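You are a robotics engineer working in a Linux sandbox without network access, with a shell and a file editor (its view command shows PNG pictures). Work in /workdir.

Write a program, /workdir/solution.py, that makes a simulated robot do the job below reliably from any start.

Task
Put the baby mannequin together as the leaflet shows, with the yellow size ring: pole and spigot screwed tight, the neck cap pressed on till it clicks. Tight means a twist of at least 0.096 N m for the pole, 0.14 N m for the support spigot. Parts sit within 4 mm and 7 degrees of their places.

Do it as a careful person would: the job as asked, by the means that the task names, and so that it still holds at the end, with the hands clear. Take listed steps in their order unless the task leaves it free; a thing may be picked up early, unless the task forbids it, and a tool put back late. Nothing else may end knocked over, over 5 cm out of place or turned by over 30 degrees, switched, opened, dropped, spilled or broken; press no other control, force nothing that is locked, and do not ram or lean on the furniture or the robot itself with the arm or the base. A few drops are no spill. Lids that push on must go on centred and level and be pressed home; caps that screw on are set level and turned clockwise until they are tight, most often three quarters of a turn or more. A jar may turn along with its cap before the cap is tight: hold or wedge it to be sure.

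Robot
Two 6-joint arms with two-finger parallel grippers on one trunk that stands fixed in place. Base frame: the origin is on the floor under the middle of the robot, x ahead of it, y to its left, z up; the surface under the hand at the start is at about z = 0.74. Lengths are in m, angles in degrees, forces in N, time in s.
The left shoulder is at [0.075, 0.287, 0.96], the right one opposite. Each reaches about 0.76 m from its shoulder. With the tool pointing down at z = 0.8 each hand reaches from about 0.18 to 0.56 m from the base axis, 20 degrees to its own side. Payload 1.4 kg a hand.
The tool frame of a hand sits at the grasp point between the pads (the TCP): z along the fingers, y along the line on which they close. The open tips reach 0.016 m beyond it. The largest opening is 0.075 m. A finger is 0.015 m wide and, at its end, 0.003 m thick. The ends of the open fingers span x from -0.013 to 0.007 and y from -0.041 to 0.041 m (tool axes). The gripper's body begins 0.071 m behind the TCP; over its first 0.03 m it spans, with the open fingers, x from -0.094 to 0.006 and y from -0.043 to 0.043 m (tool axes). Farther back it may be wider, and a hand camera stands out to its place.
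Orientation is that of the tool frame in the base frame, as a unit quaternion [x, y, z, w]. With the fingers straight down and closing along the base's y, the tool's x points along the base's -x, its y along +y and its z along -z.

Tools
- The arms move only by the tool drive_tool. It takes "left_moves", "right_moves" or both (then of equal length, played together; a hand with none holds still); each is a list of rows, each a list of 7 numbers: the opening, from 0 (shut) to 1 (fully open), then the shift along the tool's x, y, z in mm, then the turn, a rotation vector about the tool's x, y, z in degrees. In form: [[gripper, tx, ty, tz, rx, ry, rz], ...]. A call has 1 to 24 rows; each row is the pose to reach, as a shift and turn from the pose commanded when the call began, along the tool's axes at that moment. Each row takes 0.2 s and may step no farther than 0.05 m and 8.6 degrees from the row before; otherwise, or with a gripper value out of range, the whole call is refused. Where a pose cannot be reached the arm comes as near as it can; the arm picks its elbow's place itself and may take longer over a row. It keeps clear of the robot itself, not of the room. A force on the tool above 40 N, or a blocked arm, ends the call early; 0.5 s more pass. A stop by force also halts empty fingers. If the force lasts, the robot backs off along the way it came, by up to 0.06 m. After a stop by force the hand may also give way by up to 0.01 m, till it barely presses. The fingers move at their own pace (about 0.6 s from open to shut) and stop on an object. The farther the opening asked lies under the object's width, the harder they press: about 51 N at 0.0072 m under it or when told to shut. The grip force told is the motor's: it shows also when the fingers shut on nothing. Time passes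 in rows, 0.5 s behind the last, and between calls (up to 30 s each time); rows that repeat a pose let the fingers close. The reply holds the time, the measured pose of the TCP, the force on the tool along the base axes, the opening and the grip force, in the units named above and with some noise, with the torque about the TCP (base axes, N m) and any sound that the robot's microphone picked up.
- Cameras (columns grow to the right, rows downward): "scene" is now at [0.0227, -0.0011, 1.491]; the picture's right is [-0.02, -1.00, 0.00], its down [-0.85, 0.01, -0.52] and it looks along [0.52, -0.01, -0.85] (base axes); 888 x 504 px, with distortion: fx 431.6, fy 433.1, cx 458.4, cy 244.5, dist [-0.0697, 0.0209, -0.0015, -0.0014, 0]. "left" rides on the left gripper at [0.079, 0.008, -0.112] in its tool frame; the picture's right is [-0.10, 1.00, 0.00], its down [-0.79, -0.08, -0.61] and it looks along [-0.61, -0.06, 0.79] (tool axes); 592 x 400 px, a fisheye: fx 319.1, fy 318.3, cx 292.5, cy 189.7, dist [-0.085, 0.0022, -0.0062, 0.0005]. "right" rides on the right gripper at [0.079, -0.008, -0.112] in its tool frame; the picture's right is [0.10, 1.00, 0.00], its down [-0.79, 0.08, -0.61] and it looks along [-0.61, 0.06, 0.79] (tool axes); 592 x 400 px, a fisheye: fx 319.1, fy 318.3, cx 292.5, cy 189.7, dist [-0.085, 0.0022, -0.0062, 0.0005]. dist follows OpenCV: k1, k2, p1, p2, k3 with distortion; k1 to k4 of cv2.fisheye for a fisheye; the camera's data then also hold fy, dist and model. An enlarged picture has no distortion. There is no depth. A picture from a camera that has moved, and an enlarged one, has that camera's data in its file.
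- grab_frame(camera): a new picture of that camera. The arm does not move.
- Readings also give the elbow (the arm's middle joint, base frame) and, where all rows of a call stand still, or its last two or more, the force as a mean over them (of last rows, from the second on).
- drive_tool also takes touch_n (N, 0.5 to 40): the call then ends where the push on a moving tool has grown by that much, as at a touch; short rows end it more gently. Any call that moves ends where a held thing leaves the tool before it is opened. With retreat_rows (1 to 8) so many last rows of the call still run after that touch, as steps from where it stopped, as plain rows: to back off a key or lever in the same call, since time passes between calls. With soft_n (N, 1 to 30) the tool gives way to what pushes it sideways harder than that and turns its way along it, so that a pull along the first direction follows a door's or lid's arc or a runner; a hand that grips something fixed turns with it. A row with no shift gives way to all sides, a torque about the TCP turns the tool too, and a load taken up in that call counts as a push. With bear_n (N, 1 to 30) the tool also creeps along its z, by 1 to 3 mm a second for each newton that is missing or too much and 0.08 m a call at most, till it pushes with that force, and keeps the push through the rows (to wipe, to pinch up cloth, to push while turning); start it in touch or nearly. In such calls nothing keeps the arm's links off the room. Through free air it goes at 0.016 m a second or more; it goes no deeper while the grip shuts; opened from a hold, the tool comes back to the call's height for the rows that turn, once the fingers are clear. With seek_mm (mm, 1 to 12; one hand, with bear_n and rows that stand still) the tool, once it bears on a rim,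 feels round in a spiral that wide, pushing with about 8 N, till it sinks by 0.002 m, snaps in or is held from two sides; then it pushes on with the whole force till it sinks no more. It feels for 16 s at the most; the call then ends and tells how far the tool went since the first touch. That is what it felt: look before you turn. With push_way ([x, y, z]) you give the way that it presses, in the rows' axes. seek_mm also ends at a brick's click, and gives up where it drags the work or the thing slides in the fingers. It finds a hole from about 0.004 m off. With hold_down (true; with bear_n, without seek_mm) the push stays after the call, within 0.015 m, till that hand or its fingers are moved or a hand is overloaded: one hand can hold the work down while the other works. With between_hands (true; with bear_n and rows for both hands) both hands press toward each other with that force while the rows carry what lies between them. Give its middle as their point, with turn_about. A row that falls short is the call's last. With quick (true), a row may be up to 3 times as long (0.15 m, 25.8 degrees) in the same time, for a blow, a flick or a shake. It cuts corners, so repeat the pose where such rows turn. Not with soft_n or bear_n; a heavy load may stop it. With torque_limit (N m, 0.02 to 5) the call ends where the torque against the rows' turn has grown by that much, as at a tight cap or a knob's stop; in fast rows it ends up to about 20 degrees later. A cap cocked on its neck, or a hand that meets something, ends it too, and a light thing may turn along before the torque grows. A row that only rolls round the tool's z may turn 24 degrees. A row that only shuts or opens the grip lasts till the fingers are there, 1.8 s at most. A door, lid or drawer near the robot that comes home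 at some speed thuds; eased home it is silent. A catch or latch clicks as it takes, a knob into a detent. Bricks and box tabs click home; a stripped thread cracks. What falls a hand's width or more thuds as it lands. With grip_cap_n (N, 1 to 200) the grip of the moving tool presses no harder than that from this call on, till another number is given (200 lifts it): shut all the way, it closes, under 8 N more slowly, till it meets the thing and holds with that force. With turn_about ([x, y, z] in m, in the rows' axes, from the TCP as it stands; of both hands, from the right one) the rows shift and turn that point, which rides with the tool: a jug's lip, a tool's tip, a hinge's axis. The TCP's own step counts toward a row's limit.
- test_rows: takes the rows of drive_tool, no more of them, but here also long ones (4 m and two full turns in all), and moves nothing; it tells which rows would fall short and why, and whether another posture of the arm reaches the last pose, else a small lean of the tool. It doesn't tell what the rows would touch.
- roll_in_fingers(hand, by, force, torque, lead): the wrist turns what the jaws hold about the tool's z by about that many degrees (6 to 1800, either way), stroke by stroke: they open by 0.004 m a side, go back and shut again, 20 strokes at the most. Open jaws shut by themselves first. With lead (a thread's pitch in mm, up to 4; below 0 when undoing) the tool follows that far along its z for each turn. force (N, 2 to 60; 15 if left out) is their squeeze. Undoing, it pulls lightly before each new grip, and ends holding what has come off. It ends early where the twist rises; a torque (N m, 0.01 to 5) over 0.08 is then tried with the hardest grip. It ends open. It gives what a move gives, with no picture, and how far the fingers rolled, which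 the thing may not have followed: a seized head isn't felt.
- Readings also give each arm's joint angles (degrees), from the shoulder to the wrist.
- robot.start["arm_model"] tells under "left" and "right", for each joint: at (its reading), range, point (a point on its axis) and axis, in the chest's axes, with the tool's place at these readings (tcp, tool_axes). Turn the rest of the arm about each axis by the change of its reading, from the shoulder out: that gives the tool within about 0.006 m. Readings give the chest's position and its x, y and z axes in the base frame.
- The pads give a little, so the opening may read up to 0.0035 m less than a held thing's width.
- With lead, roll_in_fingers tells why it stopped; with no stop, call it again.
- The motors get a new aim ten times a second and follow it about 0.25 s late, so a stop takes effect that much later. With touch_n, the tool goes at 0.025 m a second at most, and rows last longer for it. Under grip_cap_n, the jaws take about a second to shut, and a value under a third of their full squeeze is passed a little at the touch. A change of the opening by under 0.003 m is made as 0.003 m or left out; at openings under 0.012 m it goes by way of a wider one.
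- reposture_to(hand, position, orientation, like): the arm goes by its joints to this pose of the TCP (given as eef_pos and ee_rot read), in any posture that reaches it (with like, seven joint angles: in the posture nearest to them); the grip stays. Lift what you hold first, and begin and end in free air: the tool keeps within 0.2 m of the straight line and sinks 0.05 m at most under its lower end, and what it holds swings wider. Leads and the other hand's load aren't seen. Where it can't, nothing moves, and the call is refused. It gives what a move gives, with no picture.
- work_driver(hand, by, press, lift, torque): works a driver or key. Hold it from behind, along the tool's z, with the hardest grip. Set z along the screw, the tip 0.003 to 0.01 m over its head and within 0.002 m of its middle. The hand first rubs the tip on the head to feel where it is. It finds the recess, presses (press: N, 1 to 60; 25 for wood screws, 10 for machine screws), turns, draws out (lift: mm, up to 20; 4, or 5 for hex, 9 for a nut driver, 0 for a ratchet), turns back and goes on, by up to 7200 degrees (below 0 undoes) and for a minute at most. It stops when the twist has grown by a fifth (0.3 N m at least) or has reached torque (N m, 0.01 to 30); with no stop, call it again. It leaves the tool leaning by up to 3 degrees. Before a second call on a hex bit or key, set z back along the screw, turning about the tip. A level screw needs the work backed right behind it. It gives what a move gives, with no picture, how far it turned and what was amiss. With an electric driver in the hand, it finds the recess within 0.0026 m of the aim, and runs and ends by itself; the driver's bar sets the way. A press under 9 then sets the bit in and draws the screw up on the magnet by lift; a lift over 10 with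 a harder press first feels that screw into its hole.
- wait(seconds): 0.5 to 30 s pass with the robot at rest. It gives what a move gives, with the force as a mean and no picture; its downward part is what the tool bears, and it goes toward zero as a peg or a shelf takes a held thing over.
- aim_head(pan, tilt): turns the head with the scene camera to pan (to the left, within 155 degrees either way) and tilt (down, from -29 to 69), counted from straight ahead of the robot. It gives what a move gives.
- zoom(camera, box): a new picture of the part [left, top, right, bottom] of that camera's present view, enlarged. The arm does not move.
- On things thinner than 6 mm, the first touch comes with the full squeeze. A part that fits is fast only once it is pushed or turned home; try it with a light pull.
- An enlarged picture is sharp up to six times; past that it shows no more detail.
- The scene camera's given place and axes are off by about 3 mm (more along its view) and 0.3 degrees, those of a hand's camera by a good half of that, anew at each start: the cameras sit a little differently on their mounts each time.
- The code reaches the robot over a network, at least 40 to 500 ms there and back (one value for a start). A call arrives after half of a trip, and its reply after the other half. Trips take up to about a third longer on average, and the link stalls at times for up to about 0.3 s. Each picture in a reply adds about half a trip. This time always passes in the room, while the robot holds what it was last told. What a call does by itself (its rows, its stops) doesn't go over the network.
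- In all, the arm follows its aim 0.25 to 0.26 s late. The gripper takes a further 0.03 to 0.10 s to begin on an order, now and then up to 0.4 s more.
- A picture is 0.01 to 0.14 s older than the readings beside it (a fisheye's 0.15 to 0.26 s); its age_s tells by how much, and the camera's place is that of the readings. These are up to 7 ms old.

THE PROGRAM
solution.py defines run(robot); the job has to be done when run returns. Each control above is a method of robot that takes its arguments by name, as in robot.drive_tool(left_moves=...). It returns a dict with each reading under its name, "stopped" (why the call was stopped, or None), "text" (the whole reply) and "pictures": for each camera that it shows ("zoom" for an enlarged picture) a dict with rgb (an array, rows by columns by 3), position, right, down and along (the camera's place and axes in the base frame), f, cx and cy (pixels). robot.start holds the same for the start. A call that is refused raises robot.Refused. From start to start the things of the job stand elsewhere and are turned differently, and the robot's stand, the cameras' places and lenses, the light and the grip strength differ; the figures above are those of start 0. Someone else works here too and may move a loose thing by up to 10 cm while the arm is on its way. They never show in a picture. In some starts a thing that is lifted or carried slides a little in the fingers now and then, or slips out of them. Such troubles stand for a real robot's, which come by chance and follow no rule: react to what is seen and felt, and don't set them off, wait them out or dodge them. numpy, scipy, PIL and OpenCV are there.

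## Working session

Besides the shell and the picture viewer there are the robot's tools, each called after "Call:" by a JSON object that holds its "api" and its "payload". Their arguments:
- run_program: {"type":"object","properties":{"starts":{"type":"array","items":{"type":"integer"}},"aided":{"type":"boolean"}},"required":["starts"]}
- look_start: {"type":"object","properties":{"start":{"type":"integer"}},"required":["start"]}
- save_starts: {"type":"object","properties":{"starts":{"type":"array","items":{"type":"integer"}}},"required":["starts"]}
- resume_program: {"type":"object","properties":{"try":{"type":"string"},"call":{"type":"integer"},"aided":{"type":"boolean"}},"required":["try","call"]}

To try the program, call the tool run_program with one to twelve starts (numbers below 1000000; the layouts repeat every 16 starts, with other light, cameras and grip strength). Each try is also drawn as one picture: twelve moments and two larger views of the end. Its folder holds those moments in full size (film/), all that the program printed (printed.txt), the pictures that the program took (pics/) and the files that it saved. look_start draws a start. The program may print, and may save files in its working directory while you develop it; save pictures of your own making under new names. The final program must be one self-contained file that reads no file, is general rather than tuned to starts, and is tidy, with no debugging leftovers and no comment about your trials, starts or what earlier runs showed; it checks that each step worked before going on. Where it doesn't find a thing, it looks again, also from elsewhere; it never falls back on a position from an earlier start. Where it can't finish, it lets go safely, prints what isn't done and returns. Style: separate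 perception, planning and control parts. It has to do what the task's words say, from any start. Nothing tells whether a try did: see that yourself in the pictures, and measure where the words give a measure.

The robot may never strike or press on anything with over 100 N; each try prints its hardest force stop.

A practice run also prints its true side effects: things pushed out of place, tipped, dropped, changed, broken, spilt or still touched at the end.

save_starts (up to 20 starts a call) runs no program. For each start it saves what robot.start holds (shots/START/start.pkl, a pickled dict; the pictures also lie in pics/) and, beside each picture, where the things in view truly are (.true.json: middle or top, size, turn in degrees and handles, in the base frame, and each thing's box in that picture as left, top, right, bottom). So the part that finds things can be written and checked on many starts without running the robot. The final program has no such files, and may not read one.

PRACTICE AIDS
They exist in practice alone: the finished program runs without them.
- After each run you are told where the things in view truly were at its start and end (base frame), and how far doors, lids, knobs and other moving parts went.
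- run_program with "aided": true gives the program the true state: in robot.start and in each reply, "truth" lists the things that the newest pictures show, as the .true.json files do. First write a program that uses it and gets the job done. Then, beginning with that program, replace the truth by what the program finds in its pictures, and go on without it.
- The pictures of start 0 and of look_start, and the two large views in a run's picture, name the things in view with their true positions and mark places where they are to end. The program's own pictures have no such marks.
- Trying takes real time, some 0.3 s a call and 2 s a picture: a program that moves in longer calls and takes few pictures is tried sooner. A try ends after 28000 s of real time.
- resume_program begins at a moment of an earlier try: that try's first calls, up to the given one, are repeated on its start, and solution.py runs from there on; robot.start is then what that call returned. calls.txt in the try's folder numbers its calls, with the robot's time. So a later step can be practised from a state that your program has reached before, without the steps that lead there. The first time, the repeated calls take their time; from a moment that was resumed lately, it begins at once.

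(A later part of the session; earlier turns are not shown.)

```bash
cd /workdir && cat src/70_skills.py src/80_job.py
```

```text
class Screwing:
    """Turns a part that stands on its thread, stroke by stroke, till it is tight."""
    OPENING, BEARING = 0.044, 4.0

    def __init__(self, drive, body, first, last):
        self.cell, self.hand, self.drive, self.body = drive.cell, drive.hand, drive, body
        self.first, self.last, self.foot = first, last, body.chain()[-1]
        self.needed, height = THREADS[body.name]
        self.level = apply(body.world(), UP * height)[2] - 2 * MM

    def tool(self, azimuth, rise=0.0):
        return pose(leaning(azimuth, 0), (*self.foot.world()[:2, 3], self.level + rise))

    def azimuth(self):
        middle = (self.first + self.last) / 2
        return middle + wrap(yaw_of(self.hand.tool.T) + np.pi - middle)

    def twist(self, by):
        """Turns the tool clockwise about the thread, bearing down meanwhile; gives the torque it meets."""
        hand, drive, T = self.hand, self.drive, self.hand.tool.T
        angles = np.linspace(0, -by, int(by / (7 * DEG)) + 2)
        postures = np.array([hand.solve(turn(UP * a, self.foot.world()[:3, 3]) @ T) for a in angles])
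        bearing = [hand.linkage.jacobian(q)[2] * -self.BEARING / drive.STIFFNESS for q in postures[1:]]
        aims = drive.led(postures)[0] + bearing
        return drive.command([*aims, aims[-1]])[hand.name + "_torque"][2]

    def take(self):
        """Shuts the fingers on the part at the stroke's beginning."""
        hand, drive = self.hand, self.drive
        self.foot.unsettle(0.5)
        self.cell.confirm([self.cell.view(hand)], [self.foot], [hand], 3 * MM)
        drive.reach(self.tool(self.first), within=4 * MM)
        drive.trim(self.tool(self.first, hand.tool.T[2, 3] - self.level), within=1.5 * MM, tries=3)
        drive.set_grip(0, grip_cap_n=200)
        if hand.width < 0.012:
            raise Trouble(f"the {self.body.name} is not between the fingers")

    def run(self):
        drive, torques, turned, tight = self.drive, [], 0.0, False
        while turned < (TURNS + 2.5) * 2 * np.pi and not tight:
            self.take()
            count = int((self.first - self.last) / (50 * DEG)) + 1
            for left in range(count, 0, -1):
                before = self.azimuth()
                torques.append(self.twist((before - self.last) / left))
                turned += before - self.azimuth()
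                tight = len(torques) > 8 and min(torques[-3:]) > np.median(torques[:-3]) + self.needed + 0.02
                if tight:
                    break
            note("  stroke", turned / 2 / np.pi, np.array(torques[-(count - left + 1):]), self.hand.width / MM, self.hand.squeeze, truth(self.cell, self.body), truth(self.cell, self.foot))
            drive.relax()
            drive.set_grip(self.OPENING)
            if not tight:
                drive.follow([self.hand.solve(self.tool(a)) for a in np.linspace(self.azimuth(), self.first, 20)], 0.04)
        drive.glide(UP * 0.025)
        return tight


# ======================================================================================
# Control: handling the parts
# ======================================================================================

class Handling:
    """Takes, carries, passes and sets down parts."""
    PARKED = np.array([-62, 4, 96, 78, 90, 0]) * DEG

    def __init__(self, cell, planner):
        self.cell, self.planner = cell, planner
        self.drives = {hand: Drive(cell, hand) for hand in cell.hands}

    def travel_to(self, hand, actual):
        drive = self.drives[hand]
        way = Route(self.planner.room(hand), actual, drive.grip * OPEN).find()
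        drive.follow([hand.reading(q) for q in way], 0.028 if hand.load else 0.04)

    def travel(self, hand, T):
        self.travel_to(hand, hand.solve(T) + hand.bias(hand.solve(T)))

    def parked(self, hand):
        return np.abs(hand.q - self.PARKED).max() < 8 * DEG

    def park(self, *hands):
        for hand in hands:
            if not self.parked(hand):
                self.travel_to(hand, self.PARKED + hand.bias(self.PARKED))

    def retreat(self, hand, move, free=True):
        """Moves a hand straight out, this way as far as there is room for that."""
        self.drives[hand].glide(self.planner.room(hand).way_out(move, hand.width), free=free)

    def back_off(self, hand, by=Grasps.BACKS[-1]):
        self.retreat(hand, hand.tool.T[:3, 2] * -by)

    def lift(self, hand):
        """Takes a load straight up off its host, or else up from where it lies."""
        height = self.planner.lift(hand.load)
        if height:
            self.drives[hand].glide(UP * height, 0.005, free=False)
        else:
            self.retreat(hand, UP * 0.04, free=False)

    def look_at_load(self, hand):
        hand.load.unsettle()
        self.cell.confirm(self.cell.views_of(hand.load, hand), [hand.load], [hand])

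    def grip(self, hold, body):
        """Shuts the fingers on a part, which then moves with them."""
        hand, drive = hold.hand, self.drives[hold.hand]
        T = body.world() @ hold.T
        drive.trim(T, within=1.2 * MM)
        note("  trimmed", twist(inv(T) @ hand.tool.T) * 1e3)
        drive.set_grip(0, grip_cap_n=200)
        note("  width", hand.width / MM, hold.width / MM, hand.squeeze)
        if not -8 * MM < hand.width - hold.width < 4 * MM:
            drive.set_grip(hold.width + 2 * Grasps.SPARE)
            self.back_off(hand)
            raise Trouble(f"the fingers have missed the {body.name}")
        body.join(hand.tool)
        body.T = shift(-EY * apply(body.T, hold.T[:3, 3])[1]) @ body.T
        hand.load = body

    def pick(self, hold, body):
        """Takes a part and lifts it, unless a close look shows it to lie much otherwise than was thought."""
        cell, hand, drive = self.cell, hold.hand, self.drives[hold.hand]
        expected = body.world() @ hold.T
        self.park(cell.other(hand))
        self.planner.tried.append((hand, expected))
        drive.grip = self.planner.opening(hold, body) / OPEN
        self.travel(hand, expected @ shift(UP * -Grasps.BACKS[-1]))
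        body.unsettle(0.5)
        views = cell.views_of(body, hand)
        if body.name in LYING:
            cell.observe(views, [], [hand])
            if cell.reconsider(body, views + [cell.view(hand, body.middle(), 3 * body.shape.radius)]):
                return
        cell.confirm(views, [body], [hand])
        if norm((body.world() @ hold.T - expected)[:3, 3]) > 8 * MM:
            return
        drive.line(body.world() @ hold.T @ shift(UP * -0.02))
        cell.confirm(cell.views_of(body, hand), [body], [hand], 3 * MM)
        drive.line(body.world() @ hold.T)
        self.grip(hold, body)
        self.lift(hand)
        self.look_at_load(hand)

    def release(self, hand, parent=None):
        body = hand.load
        opening = self.planner.opening(Hold(hand, inv(body.T), hand.width + 2 * MM), body)
        body.join(parent)
        hand.load = None
        self.drives[hand].relax()
        self.drives[hand].set_grip(opening)
        self.back_off(hand)

    def lower_to_table(self, hand, goal):
        """Sets the load down from just above this pose, and lets it go."""
        body, drive = hand.load, self.drives[hand]
        drive.reach(shift(UP * 5 * MM) @ goal @ inv(body.T), within=4 * MM)
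        for _ in range(3):
            down = UP * (TABLE_Z - 2 * MM - body.lowest())
            drive.push(apply(body.T, body.shape.centre), -1.5 * UP, [shift(down) @ hand.tool.T])
            if body.lowest() < TABLE_Z + 1.5 * MM:
                break
        drive.relax()
        note("  put down", twist(inv(goal) @ body.world()) * 1e3)
        self.release(hand)
        if body.name not in LYING and body.T[2, 2] > np.cos(15 * DEG):
            body.T = pose(rot(swing(body.T[:3, 2], UP)) @ body.T[:3, :3], (*body.T[:2, 3], TABLE_Z))
        body.spread = 2 * body.slack()

    def put_down(self, hand, goal):
        body = hand.load
        self.travel(hand, shift(UP * 0.04) @ goal @ inv(body.T))
        self.look_at_load(hand)
        self.lower_to_table(hand, goal)
        self.cell.confirm(self.cell.views_of(body, hand), [body], [hand], 7 * MM)

    def hand_over(self, hold, body):
        cell, taker, giver = self.cell, hold.hand, self.cell.other(hold.hand)
        place = self.planner.meeting(Hold(giver, inv(body.T), giver.width), hold, self.planner.rooms([body]))
        self.park(taker)
        self.travel(giver, place @ inv(body.T))
        self.look_at_load(giver)
        self.drives[taker].grip = 1.0
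        self.travel(taker, body.world() @ hold.T @ shift(UP * -0.06))
        for back in (0.025, 0):
            cell.confirm([cell.view(giver), *cell.views_of(body, taker)], [body], cell.hands)
            self.drives[taker].line(body.world() @ hold.T @ shift(UP * -back))
        self.grip(hold, body)
        giver.load = None
        self.drives[giver].set_grip(OPEN)
        self.back_off(giver, 0.06)
        self.park(giver)
        self.look_at_load(taker)

    def shove(self, nudge, body):
        """Pushes a part along the table with shut fingers, or presses on a ring and draws it."""
        cell, hand, drive = self.cell, nudge.hand, self.drives[nudge.hand]
        self.park(cell.other(hand))
        drive.grip, start = 0.0, shift(UP * 6 * MM * nudge.on_top - body.middle()) @ nudge.tool
        self.travel(hand, shift(body.middle()) @ start @ shift(UP * -Grasps.BACKS[-1]))
        for back in (0.015, 0):
            cell.confirm(cell.views_of(body, hand), [body], [hand])
            drive.line(shift(body.middle()) @ start @ shift(UP * -back))
        start = shift(body.middle()) @ start
        drive.trim(start, Nudge.TIP, 2 * MM, 5)
        if nudge.on_top:
            drive.push(Nudge.TIP, -2 * UP, [shift(UP * -8 * MM) @ start])
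        for t in np.linspace(0, 1, int(norm(nudge.move) / 0.03) + 2)[1:]:
            T = shift(nudge.move * t) @ start
            if nudge.on_top:
                drive.push(Nudge.TIP, -2.5 * UP, [shift(UP * (hand.tool.T - T)[2, 3]) @ T], 3 * MM)
            else:
                drive.line(T, 0.005, free=False)
        body.T = shift(nudge.move - unit(nudge.move) * 6 * MM) @ body.T
        drive.glide(UP * 0.012 - hand.tool.T[:3, 2] * 0.012, free=False)
        self.back_off(hand, 0.03)
        body.unsettle(3)
        cell.confirm(cell.views_of(body, hand), [body], [hand], 10 * MM)

    def fetch(self, body, goals, rise=0.04, exact=True, depth=0):
        """Gets a part into a hand that can take it to one of the goal poses; gives that hand and pose."""
        cell, planner = self.cell, self.planner
        for _ in range(14):
            hand = cell.holder_of(body)
            hindrance = None if hand or depth > 1 else planner.hindrance(body)
            if hindrance:
                self.set_aside(hindrance, body.middle(), depth + 1)
                continue
            plan = planner.plan(body, goals, rise, exact)
            planned(cell, body, plan)
            if plan.goal is None:
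                nudge = None if hand else planner.nudge(body)
                if nudge is None:
                    break
                self.shove(nudge, body)
            elif not hand:
                self.pick(plan.holds[0], body)
            elif len(plan.holds) > 1:
                self.hand_over(plan.holds[1], body)
            elif plan.final:
                return hand, plan.goal
            else:
                self.put_down(hand, plan.goal)
        raise Trouble(f"found no way to handle the {body.name}")

    def set_aside(self, body, away=None, depth=0):
        """Moves a part to a free place where it can be taken well when it is its turn."""
        note("set aside", body.name)
        places, rooms = self.planner.free_places(body, 6, away), self.planner.later_rooms(body)
        handy = [T for T in places if self.planner.effort(body, rooms, T) < 2.5]
        self.put_down(*self.fetch(body, handy or places, exact=False, depth=depth))

    def unload(self, hand):
        """Sets down whatever a hand holds, even if it is not sure how that sits in the fingers."""
        body = hand.load
        body.unsettle(2)
        self.cell.observe(self.cell.views_of(body, hand), [body], [hand], 8 * MM)
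        if self.planner.lift(body) > 0.01 or body.lowest() < TABLE_Z + 0.01:
            self.lift(hand)
        goal = self.planner.landing_place(hand)
        self.travel(hand, shift(UP * 0.04) @ goal @ inv(body.T))
        self.lower_to_table(hand, goal)

    def recover(self, hand):
        """Leaves a hand empty and parked."""
        drive = self.drives[hand]
        drive.relax()
        if hand.load:
            self.unload(hand)
        else:
            if hand.width > 4 * MM and drive.grip == 0:
                drive.set_grip(hand.width + Grasps.SPARE)
            if self.planner.room(hand).gap(hand.actual(), tool_balls(hand.width)) < 0.015:
                self.back_off(hand)
        self.park(hand)


# ======================================================================================
# The job
# ======================================================================================

class Assembly:
    STEPS = (("cover", 1), ("pole", 1), ("yellow", 1), ("spigot", 1), ("hip", 1), ("waist", 1), ("chest", 1),
             ("arm", 1), ("arm", 2), ("neck", 1), ("cap", 1))
    LOOKOUTS = np.array([(10, 9, 91, 80, 94, -65), (26, 12, 82, 62, 76, -31), (17, 10, 89, 79, 90, 2),
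                         (15, 23, 67, 80, 95, 34)]) * DEG
    TRIES = 10

    def __init__(self, robot):
        self.cell = Cell(robot)
        self.planner = Planner(self.cell)
        self.handling = Handling(self.cell, self.planner)
        self.tight = []

    def survey(self):
        """Finds the things from the head, then from both hands, which also shows how the arms truly stand."""
        cell, handling = self.cell, self.handling
        for drive in handling.drives.values():
            drive.follow([handling.PARKED])
        cell.call("aim_head", pan=8, tilt=56)
        views = [cell.survey()]
        for hand in cell.hands:
            mounted = False
            for q in self.LOOKOUTS:
                handling.travel_to(hand, q + hand.bias(q))
                mounted = mounted or cell.find_mount(hand)
                views.append(cell.locate(hand))
            handling.park(hand)
        cell.things = [body for body in cell.things if body.name not in LYING]
        self.explore(views, ORDER + ("foot",))

    def explore(self, views, names):
        """Looks for what is missing, from more and more sides, till all things of these names are found."""
        cell, handling = self.cell, self.handling
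        for _ in range(7):
            hideouts = cell.seek(views)
            if not len(hideouts) or not set(names) & set(cell.missing()):
                break
            hand, posture = self.planner.vantage(hideouts, views)
            handling.park(cell.other(hand))
            handling.travel_to(hand, posture)
            views.append(cell.locate(hand))
        handling.park(*cell.hands)

    def review(self, name):
        """Makes sure where the things are, and above all those of this name."""
        cell = self.cell
        self.handling.park(*cell.hands)
        if cell.strays(cell.overview(800.0)) or set(ORDER) & set(cell.missing()):
            view = cell.overview().freeze()
            for body in cell.strays(view):
                note("stray", truth(cell, body))
                if len(cell.family(body)) > 1:
                    cell.trace(body, [view])
                else:
                    cell.forget(body)
            cell.fallen(view)
            self.explore([view], (name, "foot"))
        if not cell.named("foot"):
            raise Trouble("the foot is not to be seen")

    def place_foot(self):
        foot = self.cell.named("foot")[0]
        place = self.planner.foot_place(foot)
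        if place is not None and not self.planner.tried:
            self.handling.put_down(*self.handling.fetch(foot, [place], exact=False))

    def clear_the_way(self):
        """Moves the parts that would be hard to take once the mannequin has grown."""
        planner = self.planner
        for body in [b for b in self.cell.things if b.name in ORDER[ORDER.index("hip") + 1:]]:
            later = planner.effort(body, planner.later_rooms(body))
            if later > planner.HARD and planner.effort(body, planner.rooms([body])) < later - 2:
                self.handling.set_aside(body)

    def mount(self, name):
        cell, handling, joint = self.cell, self.handling, JOINTS[name]
        host = cell.mounted(joint.host)[0]
        body, goals = self.planner.next_part(name)
        before = host.world()
        hand, goal = handling.fetch(body, goals, joint.rise)
        self.planner.tried.append((hand, goal @ inv(body.T)))
        handling.travel(hand, shift(UP * joint.rise) @ goal @ inv(body.T))
        insertion = Insertion(handling.drives[hand], self.planner.room(hand), host, inv(before) @ goal)
        insertion.run()
        handling.release(hand, host)
        self.check_seat(body, insertion.seat, hand)

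    def check_seat(self, body, seat, hand):
        """Takes a part for loose again if it is seen not to be home."""
        cell, host, height = self.cell, body.parent, body.T[2, 3] - seat[2, 3]
        body.T = seat.copy()
        for member in cell.family(body):
            member.unsettle()
        body.loosen(2, 2.5)
        places = [seat] + [shift(UP * height) @ seat] * bool(height > 4 * MM)
        in_line = cell.align(cell.views_of(body, hand), body, host, places, hand)
        off, askew = norm(apply(body.T - seat, body.shape.centre)), angle(body.T[:3, 2], UP)
        note("  seat", in_line, off / MM, askew / DEG, truth(cell, body), truth(cell, host))
        if body.name != "cap" and (body.T[2, 3] - seat[2, 3] > 3.5 * MM if in_line else off > 5 * MM or askew > 7 * DEG):
            body.join(None)
            raise Trouble(f"the {body.name} is not home")
        body.T, body.spread = seat, body.slack()

    def screw(self, body):
        cell, handling = self.cell, self.handling
        hand, first, last = self.planner.strokes(body, apply(body.world(), UP * (THREADS[body.name][1] - 2 * MM)))
        note("screw", hand.name, first / DEG, last / DEG)
        screwing = Screwing(handling.drives[hand], body, first, last)
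        handling.park(cell.other(hand))
        handling.drives[hand].grip = screwing.OPENING / OPEN
        handling.travel(hand, screwing.tool(first, 0.05))
        cell.confirm([cell.view(hand), cell.view(hand, body.middle(), 0.1)], [body], [hand], 4 * MM)
        if not screwing.run():
            raise Trouble(f"the {body.name} does not get tight")
        body.T = pose(rot(UP * yaw_of(body.T)), JOINTS[body.name].seat[:3, 3] - UP * TURNS * PITCH)
        self.tight.append(body)

    def undone(self):
        return [(name, count) for name, count in self.STEPS if len(self.cell.mounted(name)) < count
                or name in THREADS and self.cell.mounted(name)[0] not in self.tight]

    def do(self, name, count):
        self.review(name)
        if len(self.cell.mounted(name)) < count:
            if name == "cover":
                self.place_foot()
            if name == "hip":
                self.clear_the_way()
            self.mount(name)
        if name in THREADS:
            self.screw(self.cell.mounted(name)[0])
        self.planner.tried.clear()

    def run(self):
        self.survey()
        tries = Counter()
        while self.undone() and tries[self.undone()[0]] < self.TRIES:
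            step = self.undone()[0]
            tries[step] += 1
            stage(self, step)
            try:
                self.do(*step)
            except Trouble as trouble:
                print(f"The {step[0]}: {trouble}.")
                stage(self, "trouble")
                self.recover()
            if not self.undone():
                self.recover()
                self.cell.fallen(self.cell.overview())

    def recover(self):
        """Leaves both hands empty and parked, the empty ones first."""
        for hand in sorted(self.cell.hands, key=lambda hand: hand.load is not None) * 3:
            try:
                if hand.load or not self.handling.parked(hand):
                    self.handling.recover(hand)
            except Trouble as trouble:
                print(f"While letting go: {trouble}.")


def run(robot):
    assembly = Assembly(robot)
    try:
        assembly.run()
    except Trouble as trouble:
        print(f"Cannot go on: {trouble}.")
    left = [name for name, _ in assembly.undone()]
    print("Not done: " + ", ".join(left) + "." if left else "The mannequin is put together.")
```

```bash
cd /workdir && cat src/60_motion.py src/65_insert.py
```

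```text
# ======================================================================================
# Control: moving the arms
# ======================================================================================

class Drive:
    """Moves one arm, making up for the friction and the softness of its joints."""
    STIFFNESS = np.array([80, 80, 80, 10, 10, 10.0])
    # How far each joint trails its aim by friction, how much more for each N m on it, and how much it sags for each.
    PLAY = np.array([0.46, 0.55, 0.375, 1.32, 1.15, 1.1]) * DEG
    BINDING = np.array([0, 0.136, 0.154, 0.18, 0, 0]) * DEG
    SAG = np.array([0, 0.035, 0.047, 0.2, 1.1, 0]) * DEG
    # How far beyond that a short pulse has to go to move the joint.
    TAP = np.array([0.35, 0.4, 0.55, 0.35, 0.2, 0.15]) * DEG

    def __init__(self, cell, hand):
        self.cell, self.hand = cell, hand
        self.aim, self.grip = hand.q.copy(), 1.0
        self.taps, self.friction = np.array([self.TAP, self.TAP]), np.ones(6)

    def rows(self, rows, aim, **options):
        """Plays rows that end at this aim, and keeps track of the aim where the robot changes it."""
        hand = self.hand
        reply = self.cell.call("drive_tool", **{hand.name + "_moves": rows}, **options)
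        heard(reply)
        self.aim = hand.q.copy() if reply["stopped"] else aim
        if hand.load and (hand.width < 4 * MM or "left the tool" in reply["text"]):
            lost = hand.load
            self.cell.forget(lost)
            raise Trouble(f"the {lost.name} has slipped out of the fingers")
        if reply["stopped"]:
            raise Stopped(f"the {hand.name} arm was stopped: {reply['stopped']}")
        if "out of reach" in reply["text"]:
            self.sync()
        return reply

    def sag(self, q):
        return -self.SAG * self.hand.linkage.weight(q) - self.hand.load_torque(q) / self.STIFFNESS

    def play(self, q):
        return self.friction * (self.PLAY + self.BINDING * np.abs(self.hand.torque(q)))

    def command(self, postures, **options):
        """Sends the motors through these postures, one a row."""
        hand = self.hand
        ahead = np.clip(postures, hand.linkage.low, hand.linkage.high)
        while len(ahead):
            marks = [self.aim]
            for q in ahead:
                step = twist(inv(hand.told(marks[-1])) @ hand.told(q))
                count = int(max(norm(step[:3]) / 0.046, norm(step[3:]) / (8 * DEG))) + 1
                marks += list(np.linspace(marks[-1], q, count + 1)[1:])
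            marks, ahead, back = marks[1:25], marks[25:], inv(hand.told(self.aim))
            steps = [twist(back @ hand.told(q)) for q in marks]
            rows = [[self.grip, *(s[:3] / MM).tolist(), *(s[3:] / DEG).tolist()] for s in steps]
            reply = self.rows(rows, marks[-1], **options)
        return reply

    def led(self, marks):
        """The aims that take the joints through these postures, each led by its friction."""
        lead, aims = np.zeros(6), []
        for before, q in itertools.pairwise(marks):
            lead = np.clip(lead + (q - before) / (0.15 * DEG), -1, 1)
            aims.append(q + self.sag(q) + lead * self.play(q))
        return np.array(aims), lead

    def follow(self, postures, pace=0.03, free=True, **options):
        """Moves through read postures by so much a row."""
        marks = [self.hand.q]
        for q in postures:
            step = twist(inv(self.hand.told(marks[-1])) @ self.hand.told(q))
            size = max(norm(step[:3]), 0.22 * norm(step[3:]), 0.15 * np.abs(q - marks[-1]).max())
            marks += list(np.linspace(marks[-1], q, int(size / pace) + 2)[1:])
        aims, lead = self.led(np.array(marks))
        play = self.play(marks[-1])
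        self.command([*aims, aims[-1], aims[-1], aims[-1] - lead * play], **options)
        miss = marks[-1] - self.hand.q
        if free and np.abs(miss).max() > 3 * DEG:
            note("  desync", miss / DEG)
            self.sync()
        elif free:
            self.friction = np.clip(self.friction + 0.15 * miss.clip(-0.8 * DEG, 0.8 * DEG) * lead / play, 0.7, 1.35)

    def straight(self, T, pace, start=None):
        start = self.hand.tool.T if start is None else start
        step = twist(inv(start) @ T)
        count = int(max(norm(step[:3]), 0.22 * norm(step[3:])) / pace) + 1
        return [self.hand.solve(blend(start, T, t)) for t in np.arange(1, count + 1) / count]

    def line(self, T, pace=0.01, **options):
        """Moves the tool straight to a true pose."""
        self.follow(self.straight(T, pace), 1.5 * pace, **options)

    def reach(self, T, point=(0, 0, 0), within=2.5 * MM, pace=0.01, **options):
        """Moves straight to a true pose, and once more where this point ends too far off."""
        for _ in range(2):
            self.line(T, pace, **options)
            if norm(apply(T, point) - apply(self.hand.tool.T, point)) < within:
                break

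    def glide(self, move, pace=0.01, free=True):
        self.line(shift(move) @ self.hand.tool.T, pace, free=free)

    def tap(self, wanted):
        """Moves the joints by small angles with one short pulse, and learns how hard that takes."""
        before, joints = self.hand.q, np.arange(6)
        way = np.sign(wanted) * (np.abs(wanted) > 0.03 * DEG)
        side = (way > 0).astype(int)
        size = self.taps[side, joints] + np.minimum(np.abs(wanted), 0.8 * DEG) / 0.6
        rest = before + self.sag(before)
        self.command([rest + way * (self.play(before) + size), rest + wanted.clip(-0.3 * DEG, 0.3 * DEG) * np.abs(way)])
        went = (self.hand.q - before) * way
        seen = np.where(went > 0.07 * DEG, size - went / 0.6, np.maximum(size, self.taps[side, joints] + 0.15 * DEG))
        self.taps[side, joints] += np.abs(way) * 0.75 * (seen - self.taps[side, joints])
        self.taps = self.taps.clip(-0.5 * DEG, 1.3 * DEG)

    def trim(self, T, point=(0, 0, 0), within=1.0 * MM, tries=8):
        """Taps the joints till this point of the tool is near its place in the true pose."""
        for _ in range(tries):
            miss = apply(T, point) - apply(self.hand.tool.T, point)
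            askew = rotvec(T[:3, :3] @ self.hand.tool.T[:3, :3].T)
            if norm(miss) < within and norm(askew) < 1.2 * DEG:
                return True
            A = self.hand.jacobian(point) / np.repeat([0.3 * MM, 0.5 * DEG], 3)[:, None]
            b = np.r_[miss / (0.3 * MM), askew / (0.5 * DEG)]
            self.tap(np.linalg.solve(A.T @ A + np.diag((np.array([1, 0.6, 0.6, 2, 2, 2]) * DEG / 4) ** -2), A.T @ b))
        return False

    def landing(self, point, mouth):
        """Lowered by the shoulder alone: the turn to the mouth's level, the miss there, its slopes."""
        J = self.hand.jacobian(point)[:3]
        gap = mouth - apply(self.hand.tool.T, point)
        slant = J[:2, 1] / J[2, 1]
        return gap[2] / J[2, 1], gap[:2] - slant * gap[2], J[:2] - np.outer(slant, J[2])

    def steer(self, point, mouth, within=0.25 * MM, tries=10):
        """Taps the finer joints till the shoulder's arc would take the point to the mouth."""
        ease = np.array([0.2, 0, 0.05, 1, 1, 0.5])
        for _ in range(tries):
            _, miss, A = self.landing(point, mouth)
            if norm(miss) < within or norm(miss) > 10 * MM:
                return norm(miss) < within
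            self.tap(ease * (A.T @ np.linalg.solve((A * ease) @ A.T, miss)))
        return False

    def force_aim(self, point, force, torque=np.zeros(3)):
        """What to add to the motors' aim so that this point of the tool pushes with a force and a torque."""
        return self.hand.jacobian(point).T @ np.r_[force, torque] / self.STIFFNESS

    def lower(self, point, mouth, depth, force=4.0):
        """Lowers the point by the shoulder alone, till it is so deep in the mouth or bears on it."""
        q, level = self.hand.q, mouth[2] - depth
        extra, play = self.force_aim(point, -force * UP), self.play(q)
        rest = q + self.sag(q) + np.clip(extra / 2, -0.55 * play, 0.55 * play)
        rest[1] = (q + self.sag(q) + play)[1]
        travel, done = self.landing(point, mouth)[0], -0.5 * DEG
        for share in (0.3, 0.65, 1.0):
            goal = travel + share * max(extra[1], 1.2 * DEG)
            steps = np.linspace(done, goal, int(abs(goal - done) / (0.2 * DEG)) + 2)[1:]
            self.command([rest + np.eye(6)[1] * s for s in [*steps, goal]])
            done = goal
            if apply(self.hand.tool.T, point)[2] < level:
                return True
        return False

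    def push(self, point, force, path=(), pace=1.2 * MM, sway=np.zeros(3), rock=np.zeros(3)):
        """Pushes with a force while heading through true poses; sways by a force and rocks by a torque meanwhile."""
        q, start, marks = self.hand.q, self.hand.tool.T, []
        extra, shake = self.force_aim(point, force), self.force_aim(point, sway, rock)
        for T in path:
            marks += self.straight(T, pace, start)
            start = T
        if marks:
            aims = self.led(np.array([q, *marks]))[0]
        else:
            aims = np.tile(q + self.sag(q) + np.eye(6)[1] * np.sign(extra[1]) * self.play(q),
                           (int(norm(force) / 2) + 2, 1))
        rows = np.arange(1, len(aims) + 1)[:, None]
        aims = aims + extra * np.minimum(2 * rows / norm(force), 1)
        return self.command([*(aims + shake * np.sin(rows * np.pi / 3)), aims[-1]])

    def sync(self):
        """Makes the motors' aim known again, with the arm where it is."""
        hand = self.hand
        self.aim = (hand.q + self.sag(hand.q)).clip(hand.linkage.low + DEG, hand.linkage.high - DEG)
        T = hand.told(self.aim)
        self.cell.call("reposture_to", hand=hand.name, position=T[:3, 3].tolist(),
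                       orientation=Rotation.from_matrix(T[:3, :3]).as_quat().tolist(),
                       like=np.insert(self.aim / DEG, 2, 0).tolist())

    def relax(self):
        return self.command([self.hand.q + self.sag(self.hand.q)] * 2)

    def set_grip(self, opening, **options):
        self.grip = float(np.clip(opening / OPEN, 0, 1))
        self.rows([[self.grip, 0, 0, 0, 0, 0, 0]], self.aim, **options)


class Insertion:
    """Brings the part in a hand down onto its host, till it has this pose in the host's frame."""
    HOVER = 7 * MM

    def __init__(self, drive, room, host, seat):
        self.cell, self.hand, self.drive, self.room = drive.cell, drive.hand, drive, room
        self.body, self.host, self.joint = self.hand.load, host, JOINTS[self.hand.load.name]
        self.seat, self.clicks = seat, self.cell.clicks
        self.inward = unit((self.hand.base() - host.world())[:3, 3] * (1, 1, 0))
        self.side = self.across = None
        self.arrange()

    def arrange(self):
        """Keeps a round part's spin as it is, and chooses the side from which to draw the part to the mouth."""
        sides = spins(8)[:, :3, :3] @ self.inward
        if not self.joint.ways:
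            turned = inv(self.host.world()) @ self.body.world()
            self.seat = pose(rot(swing(turned[:3, 2], UP)) @ turned[:3, :3], self.seat[:3, 3])
        elif self.joint.tilt:
            sides = [way * unit((self.host.world() @ self.seat)[:3, 1] * (1, 1, 0)) for way in (1, -1)]
        self.take_side(max(sides, key=self.take_side))

    def take_side(self, side):
        """Gives how well this side suits the arm: best is that of its shoulder."""
        self.side, self.across = side, np.cross(UP, side)
        actual = self.hand.rough(np.array([self.tool(UP * k * self.HOVER, self.joint.tilt) for k in (2, -1)]))
        margin = self.hand.margin(actual).min()
        gap = self.room.gap(actual, tool_balls(self.hand.width)).min() if np.isfinite(actual).all() else 0
        return min(margin / DEG, 4) + min(gap / MM, 4) + side @ self.inward

    def lip(self):
        return apply(self.body.T, self.joint.lip)

    def mouth(self):
        return apply(self.host.world() @ self.seat, self.joint.lip) + UP * self.joint.travel

    def gap(self):
        return apply(self.hand.tool.T, self.lip()) - self.mouth()

    def entered(self):
        return self.gap()[2] < -self.joint.bite

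    def clicked(self):
        return self.cell.clicks > self.clicks

    def left_to_go(self):
        return self.gap()[2] + self.joint.travel

    def tool(self, gap, tilt=0.0):
        """The tool's pose with the part's lip so far from the mouth, dipping on the chosen side."""
        R = rot(self.across * tilt) @ (self.host.world() @ self.seat)[:3, :3]
        return pose(R, self.mouth() + gap) @ shift(-self.joint.lip) @ inv(self.body.T)

    def views(self, from_head):
        cell, body, hand = self.cell, self.body, self.hand
        point, limb = apply(body.world(), self.joint.lip), body.name == "arm"
        views = [cell.view(hand), cell.view(hand, point, 0.1 if limb else max(0.08, 2 * body.shape.radius))]
        if from_head or limb or body.shape.radius > 0.085:
            views.append(cell.view(None, point, 0.1 if limb else 2 * body.shape.radius + 0.06))
        return views

    def look(self, reach=2.5 * MM, from_head=False):
        self.cell.confirm(self.views(from_head), [self.body, self.host.chain()[-1]], [self.hand], reach)

    def unsettle(self):
        """A touch may have moved the part in the fingers, and its host."""
        for body in [self.body, *self.cell.family(self.host)]:
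            body.unsettle()

    def hover(self, aim):
        """Holds the part over its mouth, so that lowering it by the shoulder lands it at the aim."""
        drive, joint = self.drive, self.joint
        drive.reach(self.tool(aim + UP * max(self.gap()[2], 0.02), joint.tilt), self.lip(), 6 * MM, 0.006)
        J = self.hand.jacobian(self.lip())[:3, 1]
        for _ in range(3):
            if not 0 < self.gap()[2] < 2 * self.HOVER or norm(drive.landing(self.lip(), self.mouth() + aim)[1]) > 6 * MM:
                drive.reach(self.tool(aim + J / J[2] * self.HOVER, joint.tilt), self.lip(), 3 * MM, 0.005)
            self.look()
            gaps(self, "hover")
            if norm(drive.landing(self.lip(), self.mouth() + aim)[1]) < 1.4 * joint.within:
                break
            drive.steer(self.lip(), self.mouth() + aim, joint.within)
        return norm(drive.landing(self.lip(), self.mouth() + aim)[1]) < 2 * MM + joint.within

    def hook(self):
        """Draws the tilted part over the rim till it catches and sinks."""
        for pull in (1.5, 2.5, 3.5, 4.5):
            gap = self.gap()
            if self.entered() or gap @ self.side < -2.5 * MM:
                break
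            path = [self.tool(gap - self.side * 2.5 * MM - UP * 1.5 * MM, self.joint.tilt)]
            self.drive.push(self.lip(), -pull * self.side - 1.5 * UP, path, 0.5 * MM, 2 * self.across)
            gaps(self, "drawn")

    def stir(self):
        for way in (self.across, self.side):
            if not self.entered() and norm(self.gap()[:2]) < 5 * MM:
                self.drive.push(self.lip(), -2 * UP, [self.tool(self.gap() - UP * 4 * MM)], 0.4 * MM, 3 * way)
                gaps(self, "stirred")

    def enter(self, aside):
        joint = self.joint
        aim = self.side * joint.offset + aside
        if not self.hover(aim):
            return False
        self.drive.lower(self.lip(), self.mouth() + aim, min(joint.bite, 4 * MM) if joint.tilt else joint.bite, 3.0)
        gaps(self, "lowered")
        if joint.tilt:
            self.hook()
        if not joint.tilt or joint.ways:
            self.stir()
        return self.entered()

    def slide(self):
        """Lowers the part to its seat in short steps, and rocks it where it sticks."""
        joint, aside, sticks = self.joint, self.gap() * (0.5, 0.5, 0), 0
        axes = itertools.cycle((self.side, self.across, UP))
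        while sticks < 4:
            depth = self.gap()[2]
            path = [self.tool(aside + UP * max(depth - (6 if sticks else 10) * MM, -joint.travel - 2 * MM))]
            if sticks:
                self.drive.push(self.lip(), -joint.force * (sticks + 1) / 4 * UP, path, 0.5 * MM, rock=0.35 * next(axes))
            else:
                self.drive.push(self.lip(), -0.5 * UP, path, 2.5 * MM)
            gaps(self, f"slid {sticks}")
            if self.left_to_go() < (MM if joint.tilt and joint.ways else 2.5 * MM):
                break
            sticks = 0 if self.gap()[2] < depth - 3 * MM else sticks + 1

    def in_line(self):
        """Looks whether the part is on its host, and how deep."""
        self.drive.relax()
        self.unsettle()
        place = shift(UP * max(self.left_to_go(), 0)) @ self.seat
        seen = self.cell.align(self.views(True), self.body, self.host, [place], self.hand)
        self.body.join(self.hand.tool)
        gaps(self, f"seen {seen}")
        return seen or self.entered() and norm(self.gap()[:2]) < 2 * MM

    def settle(self):
        """Rights the part and takes it down; tells whether it may be let go."""
        joint, gap = self.joint, self.gap()
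        if joint.tilt:
            path = [self.tool(gap * (1, 1, 0) + UP * max(gap[2] - 3 * MM, -joint.travel))]
            self.drive.push(self.lip(), -0.5 * UP, path, 2.5 * MM)
        for _ in range(3):
            self.slide()
            if self.body.name == "cap":
                return self.clicked() or self.in_line() and self.press()
            if not self.in_line():
                return False
            if self.left_to_go() < 2.5 * MM or self.body.name == "yellow" and self.gap()[2] < -0.012:
                return True
        return self.left_to_go() < 3.5 * MM

    def press(self):
        """Presses harder and harder till there is a click."""
        for force in (7, 10, 13, 16, 19, 22, 26, 30):
            if not self.clicked() and norm(self.gap()[:2]) < (2.5 + force / 4) * MM:
                with contextlib.suppress(Stopped):
                    self.drive.push(self.lip(), -force * UP)
                gaps(self, f"pressed {force}")
        self.drive.push(self.lip(), -UP)
        self.drive.relax()
        return self.clicked()

    def withdraw(self):
        """Lifts the part off its host, in short steps."""
        for _ in range(8):
            if self.hand.load and self.gap()[2] < self.HOVER:
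                self.drive.glide(UP * min(0.016 - self.gap()[2], 0.016), 0.004, free=False)

    def run(self):
        try:
            for aside in (0, 0.8, -0.8, 0):
                self.unsettle()
                self.look(5 * MM, True)
                self.arrange()
                if self.enter(self.across * aside * MM) and self.settle():
                    return
                self.withdraw()
        except Trouble:
            self.withdraw()
            raise
        raise Trouble(f"the {self.body.name} does not go on")
```

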